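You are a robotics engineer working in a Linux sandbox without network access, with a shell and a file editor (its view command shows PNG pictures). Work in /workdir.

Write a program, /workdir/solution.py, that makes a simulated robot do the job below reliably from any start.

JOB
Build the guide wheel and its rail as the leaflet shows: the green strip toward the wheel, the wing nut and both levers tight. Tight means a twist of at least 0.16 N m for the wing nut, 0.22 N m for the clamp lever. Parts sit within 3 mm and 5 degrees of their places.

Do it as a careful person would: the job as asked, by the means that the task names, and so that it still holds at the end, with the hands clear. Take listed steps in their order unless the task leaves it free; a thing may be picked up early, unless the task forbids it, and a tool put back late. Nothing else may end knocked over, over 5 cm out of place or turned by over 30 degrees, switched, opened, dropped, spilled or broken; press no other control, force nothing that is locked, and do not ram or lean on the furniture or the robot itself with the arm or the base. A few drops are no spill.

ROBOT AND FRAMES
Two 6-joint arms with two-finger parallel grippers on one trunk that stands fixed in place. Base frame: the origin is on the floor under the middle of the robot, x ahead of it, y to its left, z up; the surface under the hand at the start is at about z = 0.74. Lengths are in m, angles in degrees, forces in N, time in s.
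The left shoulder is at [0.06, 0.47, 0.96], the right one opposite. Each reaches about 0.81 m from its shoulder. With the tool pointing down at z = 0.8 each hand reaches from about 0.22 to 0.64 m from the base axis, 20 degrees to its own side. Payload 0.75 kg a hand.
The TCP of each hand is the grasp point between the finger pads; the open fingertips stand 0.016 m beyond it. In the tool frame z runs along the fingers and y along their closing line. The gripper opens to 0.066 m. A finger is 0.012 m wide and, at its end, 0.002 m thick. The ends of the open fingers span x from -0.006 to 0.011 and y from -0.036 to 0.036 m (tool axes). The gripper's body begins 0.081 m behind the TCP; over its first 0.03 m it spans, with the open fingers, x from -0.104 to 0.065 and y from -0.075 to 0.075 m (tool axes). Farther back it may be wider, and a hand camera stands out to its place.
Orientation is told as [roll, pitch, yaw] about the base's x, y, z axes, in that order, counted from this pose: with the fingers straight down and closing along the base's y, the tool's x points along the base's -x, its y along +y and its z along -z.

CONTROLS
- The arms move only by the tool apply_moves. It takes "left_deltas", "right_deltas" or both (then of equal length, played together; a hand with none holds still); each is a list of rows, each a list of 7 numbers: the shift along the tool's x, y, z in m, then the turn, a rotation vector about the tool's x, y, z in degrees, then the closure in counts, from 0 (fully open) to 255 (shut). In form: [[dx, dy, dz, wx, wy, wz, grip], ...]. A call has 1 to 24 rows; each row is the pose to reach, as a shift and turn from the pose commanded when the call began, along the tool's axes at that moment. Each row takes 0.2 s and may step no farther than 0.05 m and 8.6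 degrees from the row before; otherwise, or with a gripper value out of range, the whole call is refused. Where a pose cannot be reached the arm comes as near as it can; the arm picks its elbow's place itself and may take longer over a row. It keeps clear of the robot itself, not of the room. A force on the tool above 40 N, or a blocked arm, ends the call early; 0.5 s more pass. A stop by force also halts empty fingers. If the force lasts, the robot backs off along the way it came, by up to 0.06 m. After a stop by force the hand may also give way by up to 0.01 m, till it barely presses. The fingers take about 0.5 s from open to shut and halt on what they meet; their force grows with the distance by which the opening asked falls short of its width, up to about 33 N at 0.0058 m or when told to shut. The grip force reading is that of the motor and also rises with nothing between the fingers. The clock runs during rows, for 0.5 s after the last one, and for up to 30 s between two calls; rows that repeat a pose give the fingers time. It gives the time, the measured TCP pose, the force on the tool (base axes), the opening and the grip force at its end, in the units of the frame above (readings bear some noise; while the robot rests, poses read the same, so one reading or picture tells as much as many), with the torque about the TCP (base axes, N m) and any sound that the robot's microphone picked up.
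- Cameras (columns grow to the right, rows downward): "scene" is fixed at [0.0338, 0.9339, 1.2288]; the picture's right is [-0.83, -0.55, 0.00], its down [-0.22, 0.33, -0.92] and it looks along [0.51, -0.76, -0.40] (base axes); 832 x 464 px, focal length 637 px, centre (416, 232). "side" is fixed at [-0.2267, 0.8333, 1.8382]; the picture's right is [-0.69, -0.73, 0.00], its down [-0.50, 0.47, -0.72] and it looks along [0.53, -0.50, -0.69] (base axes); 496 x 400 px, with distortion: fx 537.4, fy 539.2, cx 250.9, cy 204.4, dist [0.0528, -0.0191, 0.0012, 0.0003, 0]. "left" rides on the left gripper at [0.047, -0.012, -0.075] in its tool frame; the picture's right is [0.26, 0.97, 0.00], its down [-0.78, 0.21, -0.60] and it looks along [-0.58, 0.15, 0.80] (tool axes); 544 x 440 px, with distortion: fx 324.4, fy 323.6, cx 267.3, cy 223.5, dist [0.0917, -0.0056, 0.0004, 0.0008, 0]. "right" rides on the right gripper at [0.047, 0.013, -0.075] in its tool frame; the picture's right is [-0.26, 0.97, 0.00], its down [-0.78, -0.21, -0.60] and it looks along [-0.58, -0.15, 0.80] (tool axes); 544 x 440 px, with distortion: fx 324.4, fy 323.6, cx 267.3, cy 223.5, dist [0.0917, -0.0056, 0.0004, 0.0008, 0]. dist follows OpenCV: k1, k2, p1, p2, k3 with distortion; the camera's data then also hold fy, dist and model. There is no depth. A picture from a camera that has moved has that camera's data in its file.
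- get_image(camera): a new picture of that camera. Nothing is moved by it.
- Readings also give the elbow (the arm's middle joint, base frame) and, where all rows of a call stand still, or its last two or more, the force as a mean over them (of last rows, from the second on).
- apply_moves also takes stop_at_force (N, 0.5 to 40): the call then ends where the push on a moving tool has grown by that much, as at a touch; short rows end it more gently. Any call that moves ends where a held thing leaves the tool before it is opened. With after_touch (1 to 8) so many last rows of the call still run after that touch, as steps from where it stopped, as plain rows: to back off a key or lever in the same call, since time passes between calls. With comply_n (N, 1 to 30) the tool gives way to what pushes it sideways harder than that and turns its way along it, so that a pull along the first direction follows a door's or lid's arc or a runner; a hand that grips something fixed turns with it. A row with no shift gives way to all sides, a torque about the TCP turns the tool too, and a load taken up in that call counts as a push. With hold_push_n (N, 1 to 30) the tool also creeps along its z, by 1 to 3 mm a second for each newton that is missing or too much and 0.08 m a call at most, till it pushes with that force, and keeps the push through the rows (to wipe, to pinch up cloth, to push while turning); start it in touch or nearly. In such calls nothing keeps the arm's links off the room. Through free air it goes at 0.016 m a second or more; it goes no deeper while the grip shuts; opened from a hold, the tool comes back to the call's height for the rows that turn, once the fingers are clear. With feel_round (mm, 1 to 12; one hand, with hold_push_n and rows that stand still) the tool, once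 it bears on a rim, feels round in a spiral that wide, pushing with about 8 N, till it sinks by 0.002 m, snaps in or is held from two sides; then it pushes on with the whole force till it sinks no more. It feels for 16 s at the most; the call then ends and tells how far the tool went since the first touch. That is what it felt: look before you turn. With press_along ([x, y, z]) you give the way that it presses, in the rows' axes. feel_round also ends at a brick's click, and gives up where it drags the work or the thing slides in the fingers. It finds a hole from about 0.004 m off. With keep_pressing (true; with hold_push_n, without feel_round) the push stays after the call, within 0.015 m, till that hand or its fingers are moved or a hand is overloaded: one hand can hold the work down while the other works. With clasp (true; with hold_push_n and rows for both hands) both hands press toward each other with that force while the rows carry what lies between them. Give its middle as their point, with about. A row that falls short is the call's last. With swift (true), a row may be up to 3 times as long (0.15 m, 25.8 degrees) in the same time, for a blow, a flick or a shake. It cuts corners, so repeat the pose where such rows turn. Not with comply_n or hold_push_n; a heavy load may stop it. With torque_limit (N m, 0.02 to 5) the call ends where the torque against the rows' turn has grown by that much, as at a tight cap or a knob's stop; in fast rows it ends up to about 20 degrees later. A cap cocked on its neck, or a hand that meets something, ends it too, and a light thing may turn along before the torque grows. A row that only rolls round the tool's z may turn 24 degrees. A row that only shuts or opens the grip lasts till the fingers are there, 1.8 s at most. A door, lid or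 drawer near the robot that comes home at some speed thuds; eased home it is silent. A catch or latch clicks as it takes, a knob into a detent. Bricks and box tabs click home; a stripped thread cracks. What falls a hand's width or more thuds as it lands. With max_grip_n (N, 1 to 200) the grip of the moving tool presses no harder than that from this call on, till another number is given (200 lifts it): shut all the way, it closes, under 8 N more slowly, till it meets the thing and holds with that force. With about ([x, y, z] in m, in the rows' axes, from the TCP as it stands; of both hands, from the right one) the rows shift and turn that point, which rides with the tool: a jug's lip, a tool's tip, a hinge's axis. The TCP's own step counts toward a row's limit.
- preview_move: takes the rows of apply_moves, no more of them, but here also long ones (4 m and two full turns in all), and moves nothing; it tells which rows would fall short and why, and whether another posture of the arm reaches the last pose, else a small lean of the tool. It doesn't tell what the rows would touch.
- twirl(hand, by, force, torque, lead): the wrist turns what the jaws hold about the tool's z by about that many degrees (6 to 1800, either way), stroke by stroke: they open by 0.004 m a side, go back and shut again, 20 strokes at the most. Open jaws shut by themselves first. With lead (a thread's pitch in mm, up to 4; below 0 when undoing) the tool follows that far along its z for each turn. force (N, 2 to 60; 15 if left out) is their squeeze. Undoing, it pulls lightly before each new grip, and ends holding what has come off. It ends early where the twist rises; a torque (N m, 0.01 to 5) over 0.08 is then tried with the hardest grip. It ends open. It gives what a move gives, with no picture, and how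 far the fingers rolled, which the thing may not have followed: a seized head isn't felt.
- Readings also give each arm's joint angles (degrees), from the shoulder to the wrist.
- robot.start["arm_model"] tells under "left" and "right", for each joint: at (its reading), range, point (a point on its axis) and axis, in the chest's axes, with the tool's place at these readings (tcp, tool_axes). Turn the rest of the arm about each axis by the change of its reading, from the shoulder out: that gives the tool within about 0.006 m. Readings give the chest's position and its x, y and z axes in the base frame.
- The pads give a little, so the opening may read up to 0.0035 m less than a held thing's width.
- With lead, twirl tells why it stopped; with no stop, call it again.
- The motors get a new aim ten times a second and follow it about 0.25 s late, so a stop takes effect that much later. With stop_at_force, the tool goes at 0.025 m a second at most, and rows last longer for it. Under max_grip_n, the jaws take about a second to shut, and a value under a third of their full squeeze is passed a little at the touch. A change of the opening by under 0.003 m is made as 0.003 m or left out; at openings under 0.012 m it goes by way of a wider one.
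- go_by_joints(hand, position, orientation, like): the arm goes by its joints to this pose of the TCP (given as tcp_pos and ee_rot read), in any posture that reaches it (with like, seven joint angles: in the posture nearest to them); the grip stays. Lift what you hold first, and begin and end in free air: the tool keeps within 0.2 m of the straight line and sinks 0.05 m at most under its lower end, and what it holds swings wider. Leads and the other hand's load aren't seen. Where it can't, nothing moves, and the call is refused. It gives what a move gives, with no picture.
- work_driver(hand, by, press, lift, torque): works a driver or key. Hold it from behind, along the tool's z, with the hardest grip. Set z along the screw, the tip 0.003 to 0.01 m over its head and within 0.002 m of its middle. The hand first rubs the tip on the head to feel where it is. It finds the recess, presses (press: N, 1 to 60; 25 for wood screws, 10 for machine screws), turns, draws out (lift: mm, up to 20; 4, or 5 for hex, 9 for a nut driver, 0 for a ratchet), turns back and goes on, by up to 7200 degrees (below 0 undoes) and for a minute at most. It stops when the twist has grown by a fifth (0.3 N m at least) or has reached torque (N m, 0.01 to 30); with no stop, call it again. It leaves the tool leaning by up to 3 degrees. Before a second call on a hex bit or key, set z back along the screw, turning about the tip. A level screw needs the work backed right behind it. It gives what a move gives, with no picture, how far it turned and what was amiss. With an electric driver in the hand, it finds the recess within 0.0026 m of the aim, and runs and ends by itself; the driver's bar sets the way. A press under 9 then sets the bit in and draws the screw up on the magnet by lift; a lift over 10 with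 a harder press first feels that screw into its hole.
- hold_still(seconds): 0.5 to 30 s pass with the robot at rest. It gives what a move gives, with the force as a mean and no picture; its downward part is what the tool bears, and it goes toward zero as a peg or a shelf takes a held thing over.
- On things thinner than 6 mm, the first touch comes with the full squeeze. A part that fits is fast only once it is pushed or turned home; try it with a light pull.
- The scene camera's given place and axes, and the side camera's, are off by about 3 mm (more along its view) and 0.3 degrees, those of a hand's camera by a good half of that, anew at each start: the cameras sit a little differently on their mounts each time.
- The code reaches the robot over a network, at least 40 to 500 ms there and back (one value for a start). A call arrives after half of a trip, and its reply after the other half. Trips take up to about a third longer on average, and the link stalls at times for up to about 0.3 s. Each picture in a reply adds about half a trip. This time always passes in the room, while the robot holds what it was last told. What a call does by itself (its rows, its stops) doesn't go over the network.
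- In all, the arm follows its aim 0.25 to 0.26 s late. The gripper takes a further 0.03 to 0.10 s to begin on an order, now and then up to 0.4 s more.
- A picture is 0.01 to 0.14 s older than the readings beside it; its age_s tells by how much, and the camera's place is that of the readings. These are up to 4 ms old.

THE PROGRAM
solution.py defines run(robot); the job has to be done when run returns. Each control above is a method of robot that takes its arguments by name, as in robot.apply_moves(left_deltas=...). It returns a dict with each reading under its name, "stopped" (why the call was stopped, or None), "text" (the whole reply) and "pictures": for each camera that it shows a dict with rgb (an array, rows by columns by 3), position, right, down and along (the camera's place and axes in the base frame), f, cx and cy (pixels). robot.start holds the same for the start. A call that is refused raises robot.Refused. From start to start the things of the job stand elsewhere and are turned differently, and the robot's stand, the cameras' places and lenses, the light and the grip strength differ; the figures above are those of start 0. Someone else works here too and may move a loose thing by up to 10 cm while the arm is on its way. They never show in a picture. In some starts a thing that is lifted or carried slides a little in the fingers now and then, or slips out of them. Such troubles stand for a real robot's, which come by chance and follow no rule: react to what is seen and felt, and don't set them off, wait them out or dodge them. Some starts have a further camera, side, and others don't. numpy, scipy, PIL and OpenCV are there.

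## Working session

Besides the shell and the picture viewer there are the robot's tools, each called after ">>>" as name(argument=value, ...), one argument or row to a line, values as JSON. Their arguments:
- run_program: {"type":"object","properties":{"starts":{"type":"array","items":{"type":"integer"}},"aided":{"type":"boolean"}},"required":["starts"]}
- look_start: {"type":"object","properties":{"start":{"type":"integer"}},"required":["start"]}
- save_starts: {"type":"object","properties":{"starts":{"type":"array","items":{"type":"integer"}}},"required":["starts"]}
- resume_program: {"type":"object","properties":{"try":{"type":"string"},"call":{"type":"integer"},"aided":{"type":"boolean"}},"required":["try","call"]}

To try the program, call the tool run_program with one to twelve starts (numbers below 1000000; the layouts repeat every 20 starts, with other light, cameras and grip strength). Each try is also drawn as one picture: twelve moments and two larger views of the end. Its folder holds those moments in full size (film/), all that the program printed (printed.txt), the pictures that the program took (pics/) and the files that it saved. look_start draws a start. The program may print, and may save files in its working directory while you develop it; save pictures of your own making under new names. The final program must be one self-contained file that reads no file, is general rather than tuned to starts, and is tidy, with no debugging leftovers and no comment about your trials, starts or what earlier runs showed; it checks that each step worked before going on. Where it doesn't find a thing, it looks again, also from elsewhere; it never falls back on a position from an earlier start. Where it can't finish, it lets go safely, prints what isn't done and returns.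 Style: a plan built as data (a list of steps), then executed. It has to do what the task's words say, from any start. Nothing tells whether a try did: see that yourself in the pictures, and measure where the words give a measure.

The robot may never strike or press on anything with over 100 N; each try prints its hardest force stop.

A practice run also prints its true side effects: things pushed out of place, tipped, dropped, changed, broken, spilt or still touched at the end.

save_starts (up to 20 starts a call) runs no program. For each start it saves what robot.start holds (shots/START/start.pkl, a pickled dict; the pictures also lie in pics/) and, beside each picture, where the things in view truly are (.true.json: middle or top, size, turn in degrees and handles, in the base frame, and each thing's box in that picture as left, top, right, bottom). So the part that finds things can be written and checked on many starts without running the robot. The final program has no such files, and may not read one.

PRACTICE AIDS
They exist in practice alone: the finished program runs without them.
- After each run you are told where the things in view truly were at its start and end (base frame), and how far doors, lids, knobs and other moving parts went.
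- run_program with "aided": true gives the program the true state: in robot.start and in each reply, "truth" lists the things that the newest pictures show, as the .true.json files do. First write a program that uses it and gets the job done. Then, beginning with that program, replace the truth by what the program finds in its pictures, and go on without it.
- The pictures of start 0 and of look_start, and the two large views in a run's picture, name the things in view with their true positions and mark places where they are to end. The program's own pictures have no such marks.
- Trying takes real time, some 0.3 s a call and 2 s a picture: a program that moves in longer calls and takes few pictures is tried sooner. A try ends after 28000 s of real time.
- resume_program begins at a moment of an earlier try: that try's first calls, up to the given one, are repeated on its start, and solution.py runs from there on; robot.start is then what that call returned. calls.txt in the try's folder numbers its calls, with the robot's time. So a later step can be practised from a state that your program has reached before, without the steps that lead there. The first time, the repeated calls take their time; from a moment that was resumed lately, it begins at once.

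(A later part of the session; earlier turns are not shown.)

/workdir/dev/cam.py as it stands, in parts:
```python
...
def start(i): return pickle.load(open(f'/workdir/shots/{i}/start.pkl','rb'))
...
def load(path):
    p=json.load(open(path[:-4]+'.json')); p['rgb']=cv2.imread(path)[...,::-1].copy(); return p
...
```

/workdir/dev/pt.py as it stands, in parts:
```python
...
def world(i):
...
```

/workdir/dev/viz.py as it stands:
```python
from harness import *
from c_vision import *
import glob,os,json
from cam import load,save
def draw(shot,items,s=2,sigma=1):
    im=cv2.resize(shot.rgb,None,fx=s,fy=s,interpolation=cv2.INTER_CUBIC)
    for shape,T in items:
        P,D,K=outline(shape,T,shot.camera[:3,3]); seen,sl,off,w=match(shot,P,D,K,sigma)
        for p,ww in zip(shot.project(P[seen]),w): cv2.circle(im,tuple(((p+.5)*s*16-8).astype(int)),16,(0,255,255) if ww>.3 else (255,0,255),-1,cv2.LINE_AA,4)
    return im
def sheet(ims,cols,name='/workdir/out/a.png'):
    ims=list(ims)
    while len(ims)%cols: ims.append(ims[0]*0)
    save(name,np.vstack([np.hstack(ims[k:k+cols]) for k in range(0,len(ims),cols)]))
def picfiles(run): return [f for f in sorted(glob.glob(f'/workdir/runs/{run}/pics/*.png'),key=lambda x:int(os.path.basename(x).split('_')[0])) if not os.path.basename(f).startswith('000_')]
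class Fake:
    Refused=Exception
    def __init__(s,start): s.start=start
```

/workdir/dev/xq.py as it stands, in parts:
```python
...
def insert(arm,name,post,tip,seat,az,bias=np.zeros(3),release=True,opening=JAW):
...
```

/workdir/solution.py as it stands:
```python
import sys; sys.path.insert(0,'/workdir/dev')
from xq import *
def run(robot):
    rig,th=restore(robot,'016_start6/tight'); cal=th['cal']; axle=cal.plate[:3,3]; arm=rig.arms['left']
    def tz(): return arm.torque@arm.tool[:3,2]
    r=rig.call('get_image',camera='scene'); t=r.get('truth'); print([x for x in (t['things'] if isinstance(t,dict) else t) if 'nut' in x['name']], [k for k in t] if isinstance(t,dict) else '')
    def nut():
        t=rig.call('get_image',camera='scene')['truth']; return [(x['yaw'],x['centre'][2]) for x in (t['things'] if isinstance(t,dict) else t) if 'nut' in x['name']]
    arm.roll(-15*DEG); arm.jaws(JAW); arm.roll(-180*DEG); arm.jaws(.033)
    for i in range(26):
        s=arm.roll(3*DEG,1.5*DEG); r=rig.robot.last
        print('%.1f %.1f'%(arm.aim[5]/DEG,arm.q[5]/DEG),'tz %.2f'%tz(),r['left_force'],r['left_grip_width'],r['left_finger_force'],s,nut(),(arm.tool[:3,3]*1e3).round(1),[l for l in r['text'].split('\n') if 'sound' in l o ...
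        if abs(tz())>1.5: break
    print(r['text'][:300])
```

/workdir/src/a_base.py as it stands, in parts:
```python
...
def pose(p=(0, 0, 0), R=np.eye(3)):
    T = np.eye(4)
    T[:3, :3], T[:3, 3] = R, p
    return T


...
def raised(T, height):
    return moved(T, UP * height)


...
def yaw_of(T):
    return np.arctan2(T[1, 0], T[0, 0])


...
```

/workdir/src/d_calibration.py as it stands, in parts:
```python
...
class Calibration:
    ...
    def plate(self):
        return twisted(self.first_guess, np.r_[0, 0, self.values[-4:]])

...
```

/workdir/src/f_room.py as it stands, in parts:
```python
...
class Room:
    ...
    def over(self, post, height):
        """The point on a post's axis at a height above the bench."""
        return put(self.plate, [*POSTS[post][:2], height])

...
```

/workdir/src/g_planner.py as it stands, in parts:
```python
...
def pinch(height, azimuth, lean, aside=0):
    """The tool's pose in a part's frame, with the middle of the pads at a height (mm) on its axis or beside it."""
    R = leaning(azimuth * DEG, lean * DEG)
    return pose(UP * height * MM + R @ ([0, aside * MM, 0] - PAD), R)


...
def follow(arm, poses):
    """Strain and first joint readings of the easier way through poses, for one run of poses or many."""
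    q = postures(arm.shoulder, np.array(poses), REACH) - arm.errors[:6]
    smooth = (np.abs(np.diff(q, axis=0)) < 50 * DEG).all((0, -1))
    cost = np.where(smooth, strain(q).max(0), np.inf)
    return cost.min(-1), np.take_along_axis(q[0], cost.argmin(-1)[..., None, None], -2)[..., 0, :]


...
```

View /workdir/start0/pics/000_scene.png

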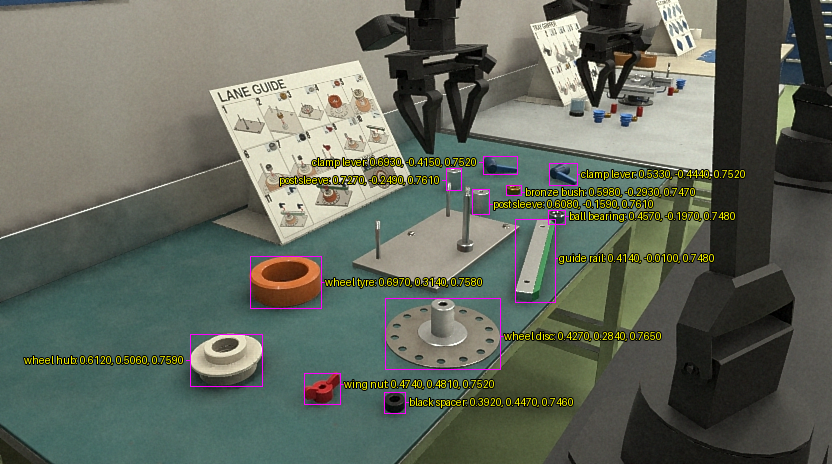

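```bash
cd /workdir; ls runs out start0/pics; cat dev/harness.py dev/cam.py; python3 -c "
import json
d=json.load(open('shots/0/pics/000_scene.true.json'))
for t in d['things']: print(t)
print([k for k in d])
"
```

```text
out:
a.png
b.png
h0.png
h1.png
l7.png
sc0.png
sc12.png
sc18.png
sc6.png
tops.png

runs:
002_start0
003_start0
004_start0
005_start0
006_start0
007_start0
007_start8
008_start0
008_start14
008_start8
009_start0
010_start0
011_start0
012_start0
012_start3
012_start6
013_start6
014_start6
015_start6
016_start6
017_start6

start0/pics:
000_left.json
000_left.png
000_right.json
000_right.png
000_scene.json
000_scene.png
000_side.json
000_side.png
import sys,pickle,time
sys.path.insert(0,'/workdir/src'); sys.path.insert(0,'/workdir/dev')
import numpy as np
np.set_printoptions(precision=2,suppress=True,linewidth=200)
import numpy as np, cv2, pickle, json, glob
def K(p): return np.array([[p['f'],0,p['cx']],[0,p.get('fy',p['f']),p['cy']],[0,0,1.]])
def D(p): return np.array(p.get('dist',np.zeros(5)),float)
def Rc(p):
    M=np.array([p['right'],p['down'],p['along']],float); u,s,v=np.linalg.svd(M); return u@v
def proj(p,X):
    X=np.asarray(X,float).reshape(-1,3)
    c=(X-np.array(p['position']))@Rc(p).T
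    return cv2.projectPoints(c,np.zeros(3),np.zeros(3),K(p),D(p))[0].reshape(-1,2)
def rays(p,uv):
    n=cv2.undistortPoints(np.asarray(uv,float).reshape(-1,1,2),K(p),D(p)).reshape(-1,2)
    return np.c_[n,np.ones(len(n))]@Rc(p)
def onz(p,uv,z):
    d=rays(p,uv); o=np.array(p['position']); return o+d*((z-o[2])/d[:,2])[:,None]
def start(i): return pickle.load(open(f'/workdir/shots/{i}/start.pkl','rb'))
def truth(i): return json.load(open(f'/workdir/shots/{i}/pics/000_scene.true.json'))['things']
def top(p,x0,x1,y0,y1,z,res=0.001):
    xs=np.arange(x1,x0,-res); ys=np.arange(y1,y0,-res)
    X,Y=np.meshgrid(xs,ys,indexing='ij')
    P=np.c_[X.ravel(),Y.ravel(),np.full(X.size,z)]
    uv=proj(p,P).astype(np.float32).reshape(*X.shape,2)
    dep=((P-np.array(p['position']))@np.array(p['along'])).reshape(X.shape)
    uv[dep<0.02]=-10
    return cv2.remap(p['rgb'],uv[...,0],uv[...,1],cv2.INTER_CUBIC)
def load(path):
    p=json.load(open(path[:-4]+'.json')); p['rgb']=cv2.imread(path)[...,::-1].copy(); return p
def save(name,rgb): cv2.imwrite(name,np.ascontiguousarray(rgb[...,::-1]))
{'name': 'bronze bush', 'centre': [0.598, -0.293, 0.747], 'size': [0.032, 0.032, 0.014], 'yaw': 45.0, 'tilt': 0, 'foot_top_z': [0.74, 0.754], 'box': [506, 185, 521, 195]}
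{'name': 'wheel disc', 'centre': [0.427, 0.284, 0.765], 'size': [0.16, 0.16, 0.05], 'yaw': -8.0, 'tilt': 0, 'foot_top_z': [0.74, 0.79], 'box': [385, 298, 500, 369]}
{'name': 'wheel tyre', 'centre': [0.697, 0.314, 0.758], 'size': [0.108, 0.108, 0.036], 'yaw': 126.0, 'tilt': 0, 'foot_top_z': [0.74, 0.776], 'box': [250, 256, 321, 308]}
{'name': 'wheel hub', 'centre': [0.612, 0.506, 0.759], 'size': [0.088, 0.088, 0.038], 'yaw': -145.0, 'tilt': 0, 'foot_top_z': [0.74, 0.778], 'box': [190, 334, 262, 386]}
{'name': 'ball bearing', 'centre': [0.457, -0.197, 0.748], 'size': [0.032, 0.032, 0.016], 'yaw': 131.0, 'tilt': 0, 'foot_top_z': [0.74, 0.756], 'box': [548, 210, 565, 224]}
{'name': 'black spacer', 'centre': [0.392, 0.447, 0.746], 'size': [0.024, 0.024, 0.012], 'yaw': 92.0, 'tilt': 0, 'foot_top_z': [0.74, 0.752], 'box': [384, 392, 405, 413]}
{'name': 'guide rail', 'centre': [0.414, -0.01, 0.748], 'size': [0.3, 0.035, 0.016], 'yaw': -72.0, 'tilt': 0, 'foot_top_z': [0.74, 0.756], 'box': [515, 219, 555, 302]}
{'name': 'post sleeve', 'centre': [0.727, -0.249, 0.761], 'size': [0.033, 0.033, 0.042], 'yaw': 106.0, 'tilt': 0, 'foot_top_z': [0.74, 0.782], 'box': [446, 168, 461, 190]}
{'name': 'post sleeve', 'centre': [0.608, -0.159, 0.761], 'size': [0.033, 0.033, 0.042], 'yaw': -164.0, 'tilt': 0, 'foot_top_z': [0.74, 0.782], 'box': [472, 189, 489, 214]}
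{'name': 'wing nut', 'centre': [0.474, 0.481, 0.752], 'size': [0.048, 0.024, 0.025], 'yaw': 76.0, 'tilt': 0, 'foot_top_z': [0.74, 0.765], 'box': [304, 373, 340, 404]}
{'name': 'clamp lever', 'centre': [0.533, -0.444, 0.752], 'size': [0.078, 0.032, 0.043], 'yaw': 165.0, 'tilt': 95, 'foot_top_z': [0.73, 0.775], 'box': [549, 163, 577, 185]}
{'name': 'clamp lever', 'centre': [0.693, -0.415, 0.752], 'size': [0.078, 0.032, 0.043], 'yaw': -139.0, 'tilt': 95, 'foot_top_z': [0.73, 0.775], 'box': [483, 156, 517, 174]}
['time_s', 'things']
```

```bash
cd /workdir; cat > /tmp/d.py <<'E'
import sys; sys.path.insert(0,'/workdir/dev')
from pt import *
for i in range(20):
    rig,room=world(i); o=[]
    for p in POSTS:
        P=room.over(p,0); o.append('%s %.3f/%.3f'%(p,*[np.hypot(*(P-a.shoulder)[:2]) for a in rig.arms.values()]))
    print(i,room.plate[:2,3].round(2),rig.arms['left'].shoulder.round(3),*o)
E
python3 /tmp/d.py; cat runs/016_start6/printed.txt | tail -30; cp runs/016_start6/solution.py /tmp/s16.py 2>/dev/null; ls runs/016_start6 | head -20
```

```text
0 [0.53 0.04] [0.06 0.47 0.96] axle 0.637/0.694 left 0.656/0.849 right 0.792/0.698
1 [ 0.53 -0.01] [0.06 0.47 0.96] axle 0.672/0.658 left 0.681/0.813 right 0.828/0.671
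2 [0.43 0.04] [0.06 0.47 0.96] axle 0.567/0.630 left 0.570/0.785 right 0.723/0.618
3 [ 0.48 -0.06] [0.06 0.47 0.96] axle 0.676/0.587 left 0.669/0.743 right 0.832/0.602
4 [ 0.43 -0.11] [0.06 0.47 0.96] axle 0.688/0.516 left 0.665/0.672 right 0.842/0.534
5 [ 0.48 -0.01] [0.06 0.47 0.96] axle 0.638/0.623 left 0.639/0.779 right 0.794/0.628
6 [ 0.43 -0.01] [0.06 0.47 0.96] axle 0.606/0.590 left 0.599/0.746 right 0.761/0.587
7 [0.43 0.04] [0.06 0.47 0.96] axle 0.567/0.630 left 0.570/0.785 right 0.723/0.618
8 [ 0.53 -0.11] [0.06 0.47 0.96] axle 0.747/0.592 left 0.739/0.746 right 0.902/0.625
9 [ 0.43 -0.01] [0.06 0.47 0.96] axle 0.606/0.590 left 0.599/0.746 right 0.761/0.587
10 [ 0.48 -0.01] [0.06 0.47 0.96] axle 0.638/0.623 left 0.640/0.779 right 0.794/0.628
11 [ 0.43 -0.06] [0.06 0.47 0.96] axle 0.647/0.552 left 0.631/0.708 right 0.801/0.559
12 [0.43 0.04] [0.06 0.47 0.96] axle 0.567/0.630 left 0.570/0.785 right 0.723/0.618
13 [ 0.43 -0.01] [0.06 0.47 0.96] axle 0.606/0.590 left 0.599/0.746 right 0.761/0.587
14 [0.48 0.09] [0.06 0.47 0.96] axle 0.566/0.700 left 0.588/0.855 right 0.722/0.688
15 [0.48 0.04] [0.06 0.47 0.96] axle 0.601/0.661 left 0.612/0.816 right 0.757/0.657
16 [ 0.48 -0.06] [0.06 0.47 0.96] axle 0.676/0.587 left 0.669/0.743 right 0.832/0.602
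17 [0.48 0.04] [0.06 0.47 0.96] axle 0.601/0.661 left 0.612/0.816 right 0.757/0.657
18 [ 0.48 -0.01] [0.06 0.47 0.96] axle 0.638/0.623 left 0.639/0.779 right 0.794/0.628
19 [ 0.53 -0.06] [0.06 0.47 0.96] axle 0.708/0.624 left 0.709/0.779 right 0.864/0.646
   nut 0.46 [ -0.2   0.7 122.8] yaw rel 63
3 from -63 to 164 [-0.09] None
end        n354 t539 tcp [426.1  -9.7 881.8] err [ 2.2 -2.4 -2.1] [-0.5 -0.3  0.6] F [6.0, -7.2, 2.1] T [-0.02, 0.07, 0.07] w 0.0333 0.4   
   nut 0.46 [ -0.3   0.6 122.3] yaw rel 62
4 from -62 to 164 [-0.17] None
end        n363 t556 tcp [431.6  -7.1 884. ] err [7.6 0.3 0.6] [-0.7 -0.5  1.1] F [-2.9, 4.8, -1.1] T [-0.28, -0.07, 0.14] w 0.0333 0.7   
   nut 0.45 [ -0.4   0.7 121.8] yaw rel 69
5 from -69 to 161 [0.01] None
end        n372 t574 tcp [426.7  -8.8 882.5] err [ 2.8 -1.4 -0.4] [-0.3 -0.1  0.7] F [0.2, 0.6, 0.8] T [0.09, -0.04, 0.02] w 0.0333 0.6   
   nut 0.45 [ -0.3   0.6 121.2] yaw rel 67
6 from -67 to 162 [-0.08] None
end        n381 t592 tcp [428.   -8.2 882.3] err [ 4.1 -0.9 -0. ] [-0.4 -0.3  0.8] F [3.7, -4.7, 2.7] T [0.24, 0.24, 0.07] w 0.0333 0.0   
   nut 0.47 [ -0.3   0.8 120.3] yaw rel 65
7 from -65 to 164 [0.01] None
end        n390 t608 tcp [427.5  -8.4 882. ] err [ 3.6 -1.   0.6] [-0.4 -0.2  0.8] F [0.6, 0.5, 1.0] T [0.2, 0.12, 0.0] w 0.0329 0.2   
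   nut 0.45 [ -0.3   0.6 119.9] yaw rel 63
8 from -63 to 164 [-0.08] None
end        n399 t624 tcp [425.8  -8.9 880.9] err [ 1.8 -1.6 -0.1] [-0.2 -0.1  0.6] F [-1.6, 2.9, -1.0] T [-0.19, -0.04, 0.05] w 0.0336 0.2   
   nut 0.47 [ -0.1   0.6 119.2] yaw rel 60
9 from -60 to 164 [-0.07] None
end        n408 t641 tcp [425.7  -9.  880.4] err [ 1.8 -1.6  0.1] [-0.3 -0.1  0.6] F [5.3, -6.7, 0.4] T [0.17, 0.26, 0.04] w 0.0325 0.3   
   nut 0.45 [ -0.1   0.8 118.7] yaw rel 63
10 from -63 to 164 [-0.03] None
end        n417 t657 tcp [426.3  -8.6 880.3] err [ 2.4 -1.2  0.5] [-0.3 -0.   0.7] F [1.1, -0.7, 2.5] T [0.22, 0.2, 0.02] w 0.0325 0.2   
   nut 0.46 [ -0.3   0.6 118.1] yaw rel 63
checkpoint k10 call 424
11 from -63 to 154 [-0.08 -0.09 -0.01 -0.01 -0.02 -0.08 -0.11 -0.03 -0.1  -0.04 -0.05 -0.02 -0.04 -0.13 -0.08 -0.11 -0.09 -0.1  -0.05 -0.15 -0.11 -0.34] mine
end        n448 t705 tcp [427.8  -7.6 879.7] err [ 3.8 -0.2  0.5] [-0.4  0.   0.9] F [2.7, -2.4, 3.5] T [0.0, 0.49, 0.22] w 0.0336 2.5   
checkpoint tight call 449
   nut 0.42 [ -0.    0.6 117.3] yaw rel 76
calls.txt
film
film.png
k10.pkl
pics
printed.txt
sheet.png
solution.py
tight.pkl
```

```bash
cd /workdir; cat runs/016_start6/solution.py; echo ------; cat runs/015_start6/solution.py; echo ------; cat runs/013_start6/solution.py; cat runs/013_start6/calls.txt | head -20
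```

```text
import sys; sys.path.insert(0,'/workdir/dev')
from xq import *
def run(robot):
    rig,th=restore(robot,'015_start6/nut_turned'); cal=th['cal']; axle=cal.plate[:3,3]; L,Rr=rig.arms['left'],rig.arms['right']
    try:
        arm=L; az=bearing_of(arm,axle); N=arm.tool@arm.held; N=pose([*axle[:2],N[2,3]],rz(yaw_of(N)))
        arm.slide(arm.tool,4*MM); arm.jaws(JAW); arm.slide(back(arm.tool,.04))
        R=leaning(az,20*DEG)
        def fork(z,roll): return pose([*axle[:2],z+.006],R)@pose([0,0,-.016],rz(roll))
        goto(arm,back(fork(N[2,3],0),.03))
        def look():
            nonlocal N
            sh=snap(arm); f=max((Fit(sh,SHAPES['nut'],N@pose(R=rz(a*DEG)),spread([.3,.3,20],[1,1,1.5]),8) for a in range(-80,81,40)),key=lambda f:f.support)
            PICS.append(draw(sh,[(SHAPES['nut'],f.pose)],1)); N=pose([*axle[:2],f.pose[2,3]],rz(yaw_of(f.pose)))
            print('   nut %.2f'%f.score,((f.pose[:3,3]-axle)*1e3).round(1),'yaw rel %.0f'%(wrap(yaw_of(N)-az,np.pi)/DEG))
        look(); arm.slide(fork(N[2,3],0),5*MM); arm.settle(fork(N[2,3],0)); rep(arm,'fork',fork(N[2,3],0))
        def tz(): return arm.torque@arm.tool[:3,2]
        for k in range(18):
            w=wrap(az-yaw_of(N),np.pi)  # roll at which the wings lie along tool x
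            w=wrap(w+70*DEG,np.pi)-70*DEG
            arm.roll(w-arm.aim[5]); arm.jaws(.033); o=[]; stop=None
            if k<11: stop=arm.roll(230*DEG if w<-65*DEG else 165*DEG-w,torque_limit=.15); o.append(tz())
            else:
                for i in range(int((165*DEG-w)/(10*DEG))):
                    arm.roll(10*DEG,5*DEG); o.append(tz())
                    if abs(o[-1])>.25: stop='mine'; break
            print(k,'from %.0f to %.0f'%(w/DEG,arm.q[5]/DEG),np.round(o,2),stop); rep(arm,'end',fork(N[2,3],arm.q[5]))
            if stop: checkpoint(rig,'tight',cal=cal)
            arm.roll(-10*DEG); arm.jaws(JAW); arm.roll(-arm.aim[5]); z=N[2,3]; look()
            if stop: break
            arm.nudge([UP*max(-.001,min(0,fork(N[2,3],0)[2,3]-arm.tool[2,3]))])
            if k==10: checkpoint(rig,'k10',cal=cal,N=N)
    finally: dump(6)
------
import sys; sys.path.insert(0,'/workdir/dev')
from xq import *
def run(robot):
    rig,th=restore(robot,'014_start6/spacer'); cal=th['cal']; tr=truth(6); axle=cal.plate[:3,3]; L,Rr=rig.arms['left'],rig.arms['right']
    try:
        arm=L; T=tguess(cal,tr['nut'][0]); R=leaning(yaw_of(T),20*DEG)
        pick(arm,'nut',T,R,UP*.015); pt=arm.held[:3,3]; az=bearing_of(arm,axle)
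        g=lambda a,z:placed(arm,axle+UP*z,az+a*DEG)
        travel(arm,g(0,.15),.92); recheck(arm,'nut'); pt=arm.held[:3,3]
        arm.slide(g(45,.14)); arm.slide(g(45,.136),4*MM); arm.settle(g(45,.13),point=pt); rep(arm,'above',g(45,.13)); checkpoint(rig,'nut_above',cal=cal)
        part=lambda:print('     part',((put(arm.tool,pt)-axle)*1e3).round(1))
        for z in (.130,.126,.123,.120): arm.slide(g(45,z),2*MM); rep(arm,'z',g(45,z)); part()
        recheck(arm,'nut')
        for a in (30,15,0,-15,-30,-45): turn(arm,lambda a,z:g(a,.120),a+15,a); rep(arm,'a%d'%a,g(a,.12)); part(); print(rig.robot.last['text'][-200:] if a==-45 else '',end='')
        recheck(arm,'nut'); checkpoint(rig,'nut_turned',cal=cal)
        for z in (.126,.130,.134,.14): arm.slide(g(-45,z),2*MM); rep(arm,'up',g(-45,z)); part()
        recheck(arm,'nut')
    finally: dump(3)
------
import sys; sys.path.insert(0,'/workdir/dev')
from xq import *
def run(robot):
    rig=Rig(Counting(robot)); cal=calibrate(rig); checkpoint(rig,'cal',cal=cal); tr=truth(layout()); axle=cal.plate[:3,3]
    try:
        arm=rig.arms['right']; T=tguess(cal,tr['bush'][0])
        pick(arm,'bush',T,leaning(bearing_of(arm,T[:3,3]),36*DEG),[0,0,.017])
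        checkpoint(rig,'bush_up',cal=cal)
        insert(arm,'bush',axle,.128,.023,bearing_of(arm,axle))
        travel(arm,pose([.3,-.45,1],TOOL_DOWN)); checkpoint(rig,'bush',cal=cal)
        arm=rig.arms['left']; T=tguess(cal,tr['disc'][0])
        pick(arm,'disc',T,leaning(bearing_of(arm,T[:3,3]),30*DEG),[0,0,.04])
        checkpoint(rig,'disc_up',cal=cal)
        insert(arm,'disc',axle,.128,.037,bearing_of(arm,axle))
        checkpoint(rig,'disc',cal=cal)
    finally: dump()
1 2.4 s go_by_joints
2 4.1 s go_by_joints
3 5.5 s hold_still
4 5.9 s get_image
5 8.3 s go_by_joints
6 9.7 s hold_still
7 10.1 s get_image
8 13.6 s go_by_joints
9 14.9 s hold_still
10 15.3 s get_image
11 17.5 s go_by_joints
12 19.0 s hold_still
13 19.4 s get_image
14 22.9 s go_by_joints
15 24.3 s hold_still
16 24.7 s get_image
17 27.1 s go_by_joints
18 28.5 s hold_still
19 29.1 s get_image
20 31.8 s go_by_joints
```

```bash
cd /workdir; cat dev/pl1.py; cat > /tmp/d.py <<'E'
import sys; sys.path.insert(0,'/workdir/dev')
from pt import *
for i in range(20):
    rig,room=world(i); o=[]
    r=[t for t in room.things if t.kind=='rail'][0]
    o.append('rail at %s yaw %.0f'%((put(inv(room.plate),r.pose[:3,3])[:2]*1e3).round(),yaw_of(r.pose)/DEG))
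    G=room.plate@pose([.1051,0,.052],rz(90*DEG))
    for a in rig.arms.values():
        res=[]
        for mode in ('roll','yaw'):
            ok=None
            for d in range(0,40):
                for lean in range(20,56,5):
                    H=pose([a.sign*.134,.0043,0])
                    H=(pose(R=rx(-d*DEG))@H if mode=='roll' else H)@pinch(13.5,(180 if a.sign>0 else 0)+(a.sign*d if mode=='yaw' else 0),lean)
                    c,q=follow(a,[raised(G@H,h) for h in (0,.03,.05)])
                    if np.isfinite(c) and (ok is None or c<ok[0]): ok=(c,d,lean)
                if ok: break
            res.append('%s %s'%(mode,'c%.1f d%d l%d'%ok if ok else None))
        o.append(a.side[0]+' '+' '.join(res))
    print(i,*o,sep=' | ')
E
python3 /tmp/d.py
```

```text
from vis0 import *
import cam
zp=0.008
def plate(D=(-.035,.135,.15)):
    x0,x1,w=D; c=[[x0,-w,zp],[x1,-w,zp],[x1,w,zp],[x0,w,zp]]
    return edges([(seg(c[i],c[(i+1)%4],n),RED) for i,n in enumerate((30,50,30,50))])
def coarse(p):
    t=cam.top(p,.2,.9,-.45,.45,0.748,0.004).astype(float)
    m=((t[...,0]>0.88*t[...,1])&(t.sum(2)>150)).astype(np.float32)-((t[...,0]<0.8*t[...,1])).astype(np.float32)
    k=-np.ones((42+10,75+10),np.float32); k[5:-5,5:-5]=0.5
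    s=cv2.matchTemplate(m,k,cv2.TM_CCORR); i,j=np.unravel_index(s.argmax(),s.shape)
    return np.array([.9-(i+26)*.004-.05,.45-(j+42.5)*.004]),s.max()
out={}
for i in range(20):
    st=cam.start(i); r=[]
    for c in ('scene','side'):
        p=st['pictures'][c]; xy,s=coarse(p); pic=Pic(p)
        def model(x,k):
            R=rz(x[2]); return *plate(),R.T@pic.R,R.T@(pic.t-[x[0],x[1],.74])
        x,C,info=fit([pic],model,[*xy,0],[.02,.02,.05],sigs=(6,5,3,2,1.5,1))
        r.append([*x[:2],np.degrees(x[2]),info[0][3].mean()])
    r=np.array(r); a=r[np.argmax(r[:,3])][:2] if np.abs(r[0,:2]-r[1,:2]).max()>.03 else r[:,:2].mean(0); out[i]=a
    d=lambda h,p:np.hypot(*(np.array(p[:2])-SH[h][:2]))
    T={}
    for t in cam.truth(i): T.setdefault(t['name'].split()[-1],[]).append(t)
    print(i,np.round(a,3).tolist(),'yaw',r[:,2].round(1),'dif',np.round((r[0,:2]-r[1,:2])*1e3),'axle L/R %.3f %.3f'%(d('left',a),d('right',a)),'stud %.3f %.3f'%(d('left',a+[.105,.115]),d('right',a+[.105,-.115])),' '.join(k[:4]+':'+','.join('%.2f'%d('left' if k in('disc','tyre','hub','spacer','nut') else 'right',t['centre']) for t in v) for k,v in T.items()))
pickle.dump(out,open('axles.pkl','wb'))
for i in range(20):
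    print(i,[(t['name'].split()[-1],t['centre'][:2],t['yaw']) for t in cam.truth(i) if t['name'].split()[-1] in('rail','lever')])
0 | rail at [-116.  -50.] yaw -72 | l roll c1.5 d0 l45 yaw c1.5 d0 l45 | r roll c3.2 d8 l50 yaw c3.2 d7 l55
1 | rail at [-122. -142.] yaw 104 | l roll c3.8 d3 l50 yaw c3.5 d3 l55 | r roll c3.2 d1 l50 yaw c3.2 d1 l50
2 | rail at [   3. -212.] yaw -3 | l roll c0.2 d0 l20 yaw c0.2 d0 l20 | r roll c0.1 d0 l20 yaw c0.1 d0 l20
3 | rail at [-83. -76.] yaw -92 | l roll c0.3 d0 l40 yaw c0.3 d0 l40 | r roll c0.1 d0 l20 yaw c0.1 d0 l20
4 | rail at [  43. -194.] yaw 0 | l roll c0.1 d0 l30 yaw c0.1 d0 l30 | r roll c0.2 d0 l20 yaw c0.2 d0 l20
5 | rail at [  20. -208.] yaw -169 | l roll c0.1 d0 l25 yaw c0.1 d0 l25 | r roll c0.1 d0 l20 yaw c0.1 d0 l20
6 | rail at [  57. -230.] yaw -2 | l roll c0.1 d0 l20 yaw c0.1 d0 l20 | r roll c0.1 d0 l20 yaw c0.1 d0 l20
7 | rail at [  52. -203.] yaw 2 | l roll c0.2 d0 l20 yaw c0.2 d0 l20 | r roll c0.1 d0 l20 yaw c0.1 d0 l20
8 | rail at [  35. -234.] yaw -6 | l roll c3.4 d22 l45 yaw c3.2 d20 l55 | r roll c0.2 d0 l25 yaw c0.2 d0 l25
9 | rail at [  22. -190.] yaw -9 | l roll c0.1 d0 l20 yaw c0.1 d0 l20 | r roll c0.1 d0 l20 yaw c0.1 d0 l20
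10 | rail at [  28. -193.] yaw 9 | l roll c0.1 d0 l25 yaw c0.1 d0 l25 | r roll c0.1 d0 l20 yaw c0.1 d0 l20
11 | rail at [ -71. -172.] yaw 87 | l roll c0.1 d0 l20 yaw c0.1 d0 l20 | r roll c0.2 d0 l20 yaw c0.2 d0 l20
12 | rail at [  25. -196.] yaw 0 | l roll c0.2 d0 l20 yaw c0.2 d0 l20 | r roll c0.1 d0 l20 yaw c0.1 d0 l20
13 | rail at [  -9. -220.] yaw -10 | l roll c0.1 d0 l20 yaw c0.1 d0 l20 | r roll c0.1 d0 l20 yaw c0.1 d0 l20
14 | rail at [-118. -401.] yaw -79 | l roll c0.2 d0 l20 yaw c0.2 d0 l20 | r roll c1.4 d0 l55 yaw c1.4 d0 l55
15 | rail at [ -13. -200.] yaw -6 | l roll c0.1 d0 l20 yaw c0.1 d0 l20 | r roll c0.2 d0 l30 yaw c0.2 d0 l30
16 | rail at [  82. -215.] yaw 179 | l roll c0.3 d0 l40 yaw c0.3 d0 l40 | r roll c0.1 d0 l20 yaw c0.1 d0 l20
17 | rail at [  71. -491.] yaw 178 | l roll c0.1 d0 l20 yaw c0.1 d0 l20 | r roll c0.2 d0 l30 yaw c0.2 d0 l30
18 | rail at [ 126. -331.] yaw 177 | l roll c0.1 d0 l25 yaw c0.1 d0 l25 | r roll c0.1 d0 l20 yaw c0.1 d0 l20
19 | rail at [  29. -191.] yaw 4 | l roll c3.7 d11 l50 yaw c3.2 d10 l55 | r roll c0.7 d0 l40 yaw c0.7 d0 l40
```

```bash
cd /workdir; python3 - <<'E'
import pickle
st=pickle.load(open('shots/8/start.pkl','rb'))
print(st['arm_model']['left']); print([k for k in st])
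E
cat runs/008_start8/printed.txt | tail -30; cat runs/008_start8/solution.py | head -40; cat runs/012_start0/printed.txt | head -30
```

```text
{'at': [42.63, 15.13, 0.0, 79.98, -0.01, 85.84, 42.39], 'range': [[-175.0, 175.0], [-104.0, 70.0], [0.0, 0.0], [2.0, 178.0], [-175.0, 175.0], [-105.0, 126.0], [-175.0, 175.0]], 'point': [[0.06, 0.47, -0.048], [0.06, 0.47, 0.0], [0.06, 0.47, 0.0], [0.1599, 0.378, 0.2741], [0.3065, 0.2431, 0.2562], [0.3797, 0.1756, 0.2473], [0.3785, 0.1768, 0.1426]], 'axis': [[0.0, 0.0, -1.0], [0.6773, 0.7357, 0.0], [0.0, 0.0, 0.0], [0.6773, 0.7357, 0.0], [-0.7328, 0.6746, 0.0891], [0.6773, 0.7357, 0.0001], [0.0121, -0.0113, 0.9999]], 'slides': [False, False, False, False, False, False, False], 'tcp': [0.3774, 0.1779, 0.0476], 'tool_axes': [[-0.9999, 0.0034, 0.0114], [0.0035, 0.9999, 0.0113], [-0.0113, 0.0113, -0.9999]]}
['stopped', 'text', 'clock', 'left_tcp_pos', 'left_ee_rot', 'left_force', 'left_torque', 'left_grip_width', 'left_finger_force', 'left_joint angles', 'left_elbow', 'right_tcp_pos', 'right_ee_rot', 'right_force', 'right_torque', 'right_grip_width', 'right_finger_force', 'right_joint angles', 'right_elbow', 'chest position', 'chest axes', 'pictures', 'arm_model']
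layout 8 [ 0.53 -0.11  0.74]
import sys; sys.path.insert(0,'/workdir/dev')
from lib1 import *
import cam
CAM={'left':np.array([.047,-.012,-.075]),'right':np.array([.047,.013,-.075])}
def run(robot):
    g=Rig(robot); rng=np.random.default_rng(2)
    ax=pickle.load(open('/workdir/dev/axles.pkl','rb'))
    i=min(range(20),key=lambda i:np.abs(np.array(cam.start(i)['right_tcp_pos'])-robot.start['right_tcp_pos']).sum()+np.abs(np.array(cam.start(i)['left_tcp_pos'])-robot.start['left_tcp_pos']).sum())
    A=np.r_[ax[i],.74]; print('layout',i,A)
    for h in ('left','right'):
        sg=1 if h=='left' else -1
        g.joints(h,aik(h,[0.3,sg*0.45,1.0],R0))
    for h in ('right','left'):
        sg=1 if h=='left' else -1
        n=0
        while n<22:
            p=np.array([rng.uniform(.3,.68),A[1]+sg*rng.uniform(-0.08,.35),rng.uniform(.93,1.08)])
            R=lean_R(h,p,rng.uniform(-10,45),rng.uniform(-150,150)); R=rz(rng.uniform(-.7,.7))@R
            if not 0.3<reach(h,p,R)<0.597: continue
            c=(A+[.05,0,.02]-p-R@CAM[h])@R
            d=c/np.linalg.norm(c); want=np.array([-.58,.15*sg,.8])-.25*np.array([-.78,.21*sg,-.6]); want/=np.linalg.norm(want)
            if d@want<np.cos(np.radians(13)): continue
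            a=aik(h,p,R)
            if abs(a[4])<.2 or abs(a[3])>2: continue
            try: g.joints(h,a)
            except robot.Refused as e: print('refused',p,np.degrees(a),e); continue
            if n%2: g.joints(h,a+np.radians(rng.uniform(-2,2,6)))
            g.call('hold_still',seconds=0.5)
            g.call('get_image',camera=h); n+=1
        g.joints(h,aik(h,[0.3,sg*0.45,1.0],R0))
    g.dump()
0.96/141 0.93/159 0.90/133 0.93/134 0.94/144 0.90/157 0.87/146 0.89/114 0.97/135 0.91/164 0.90/139 0.94/136 0.92/131 0.91/148 0.90/117 0.88/138
[525.7   47.78 743.82] 1.0725991936232315
checkpoint cal call 52
51
```

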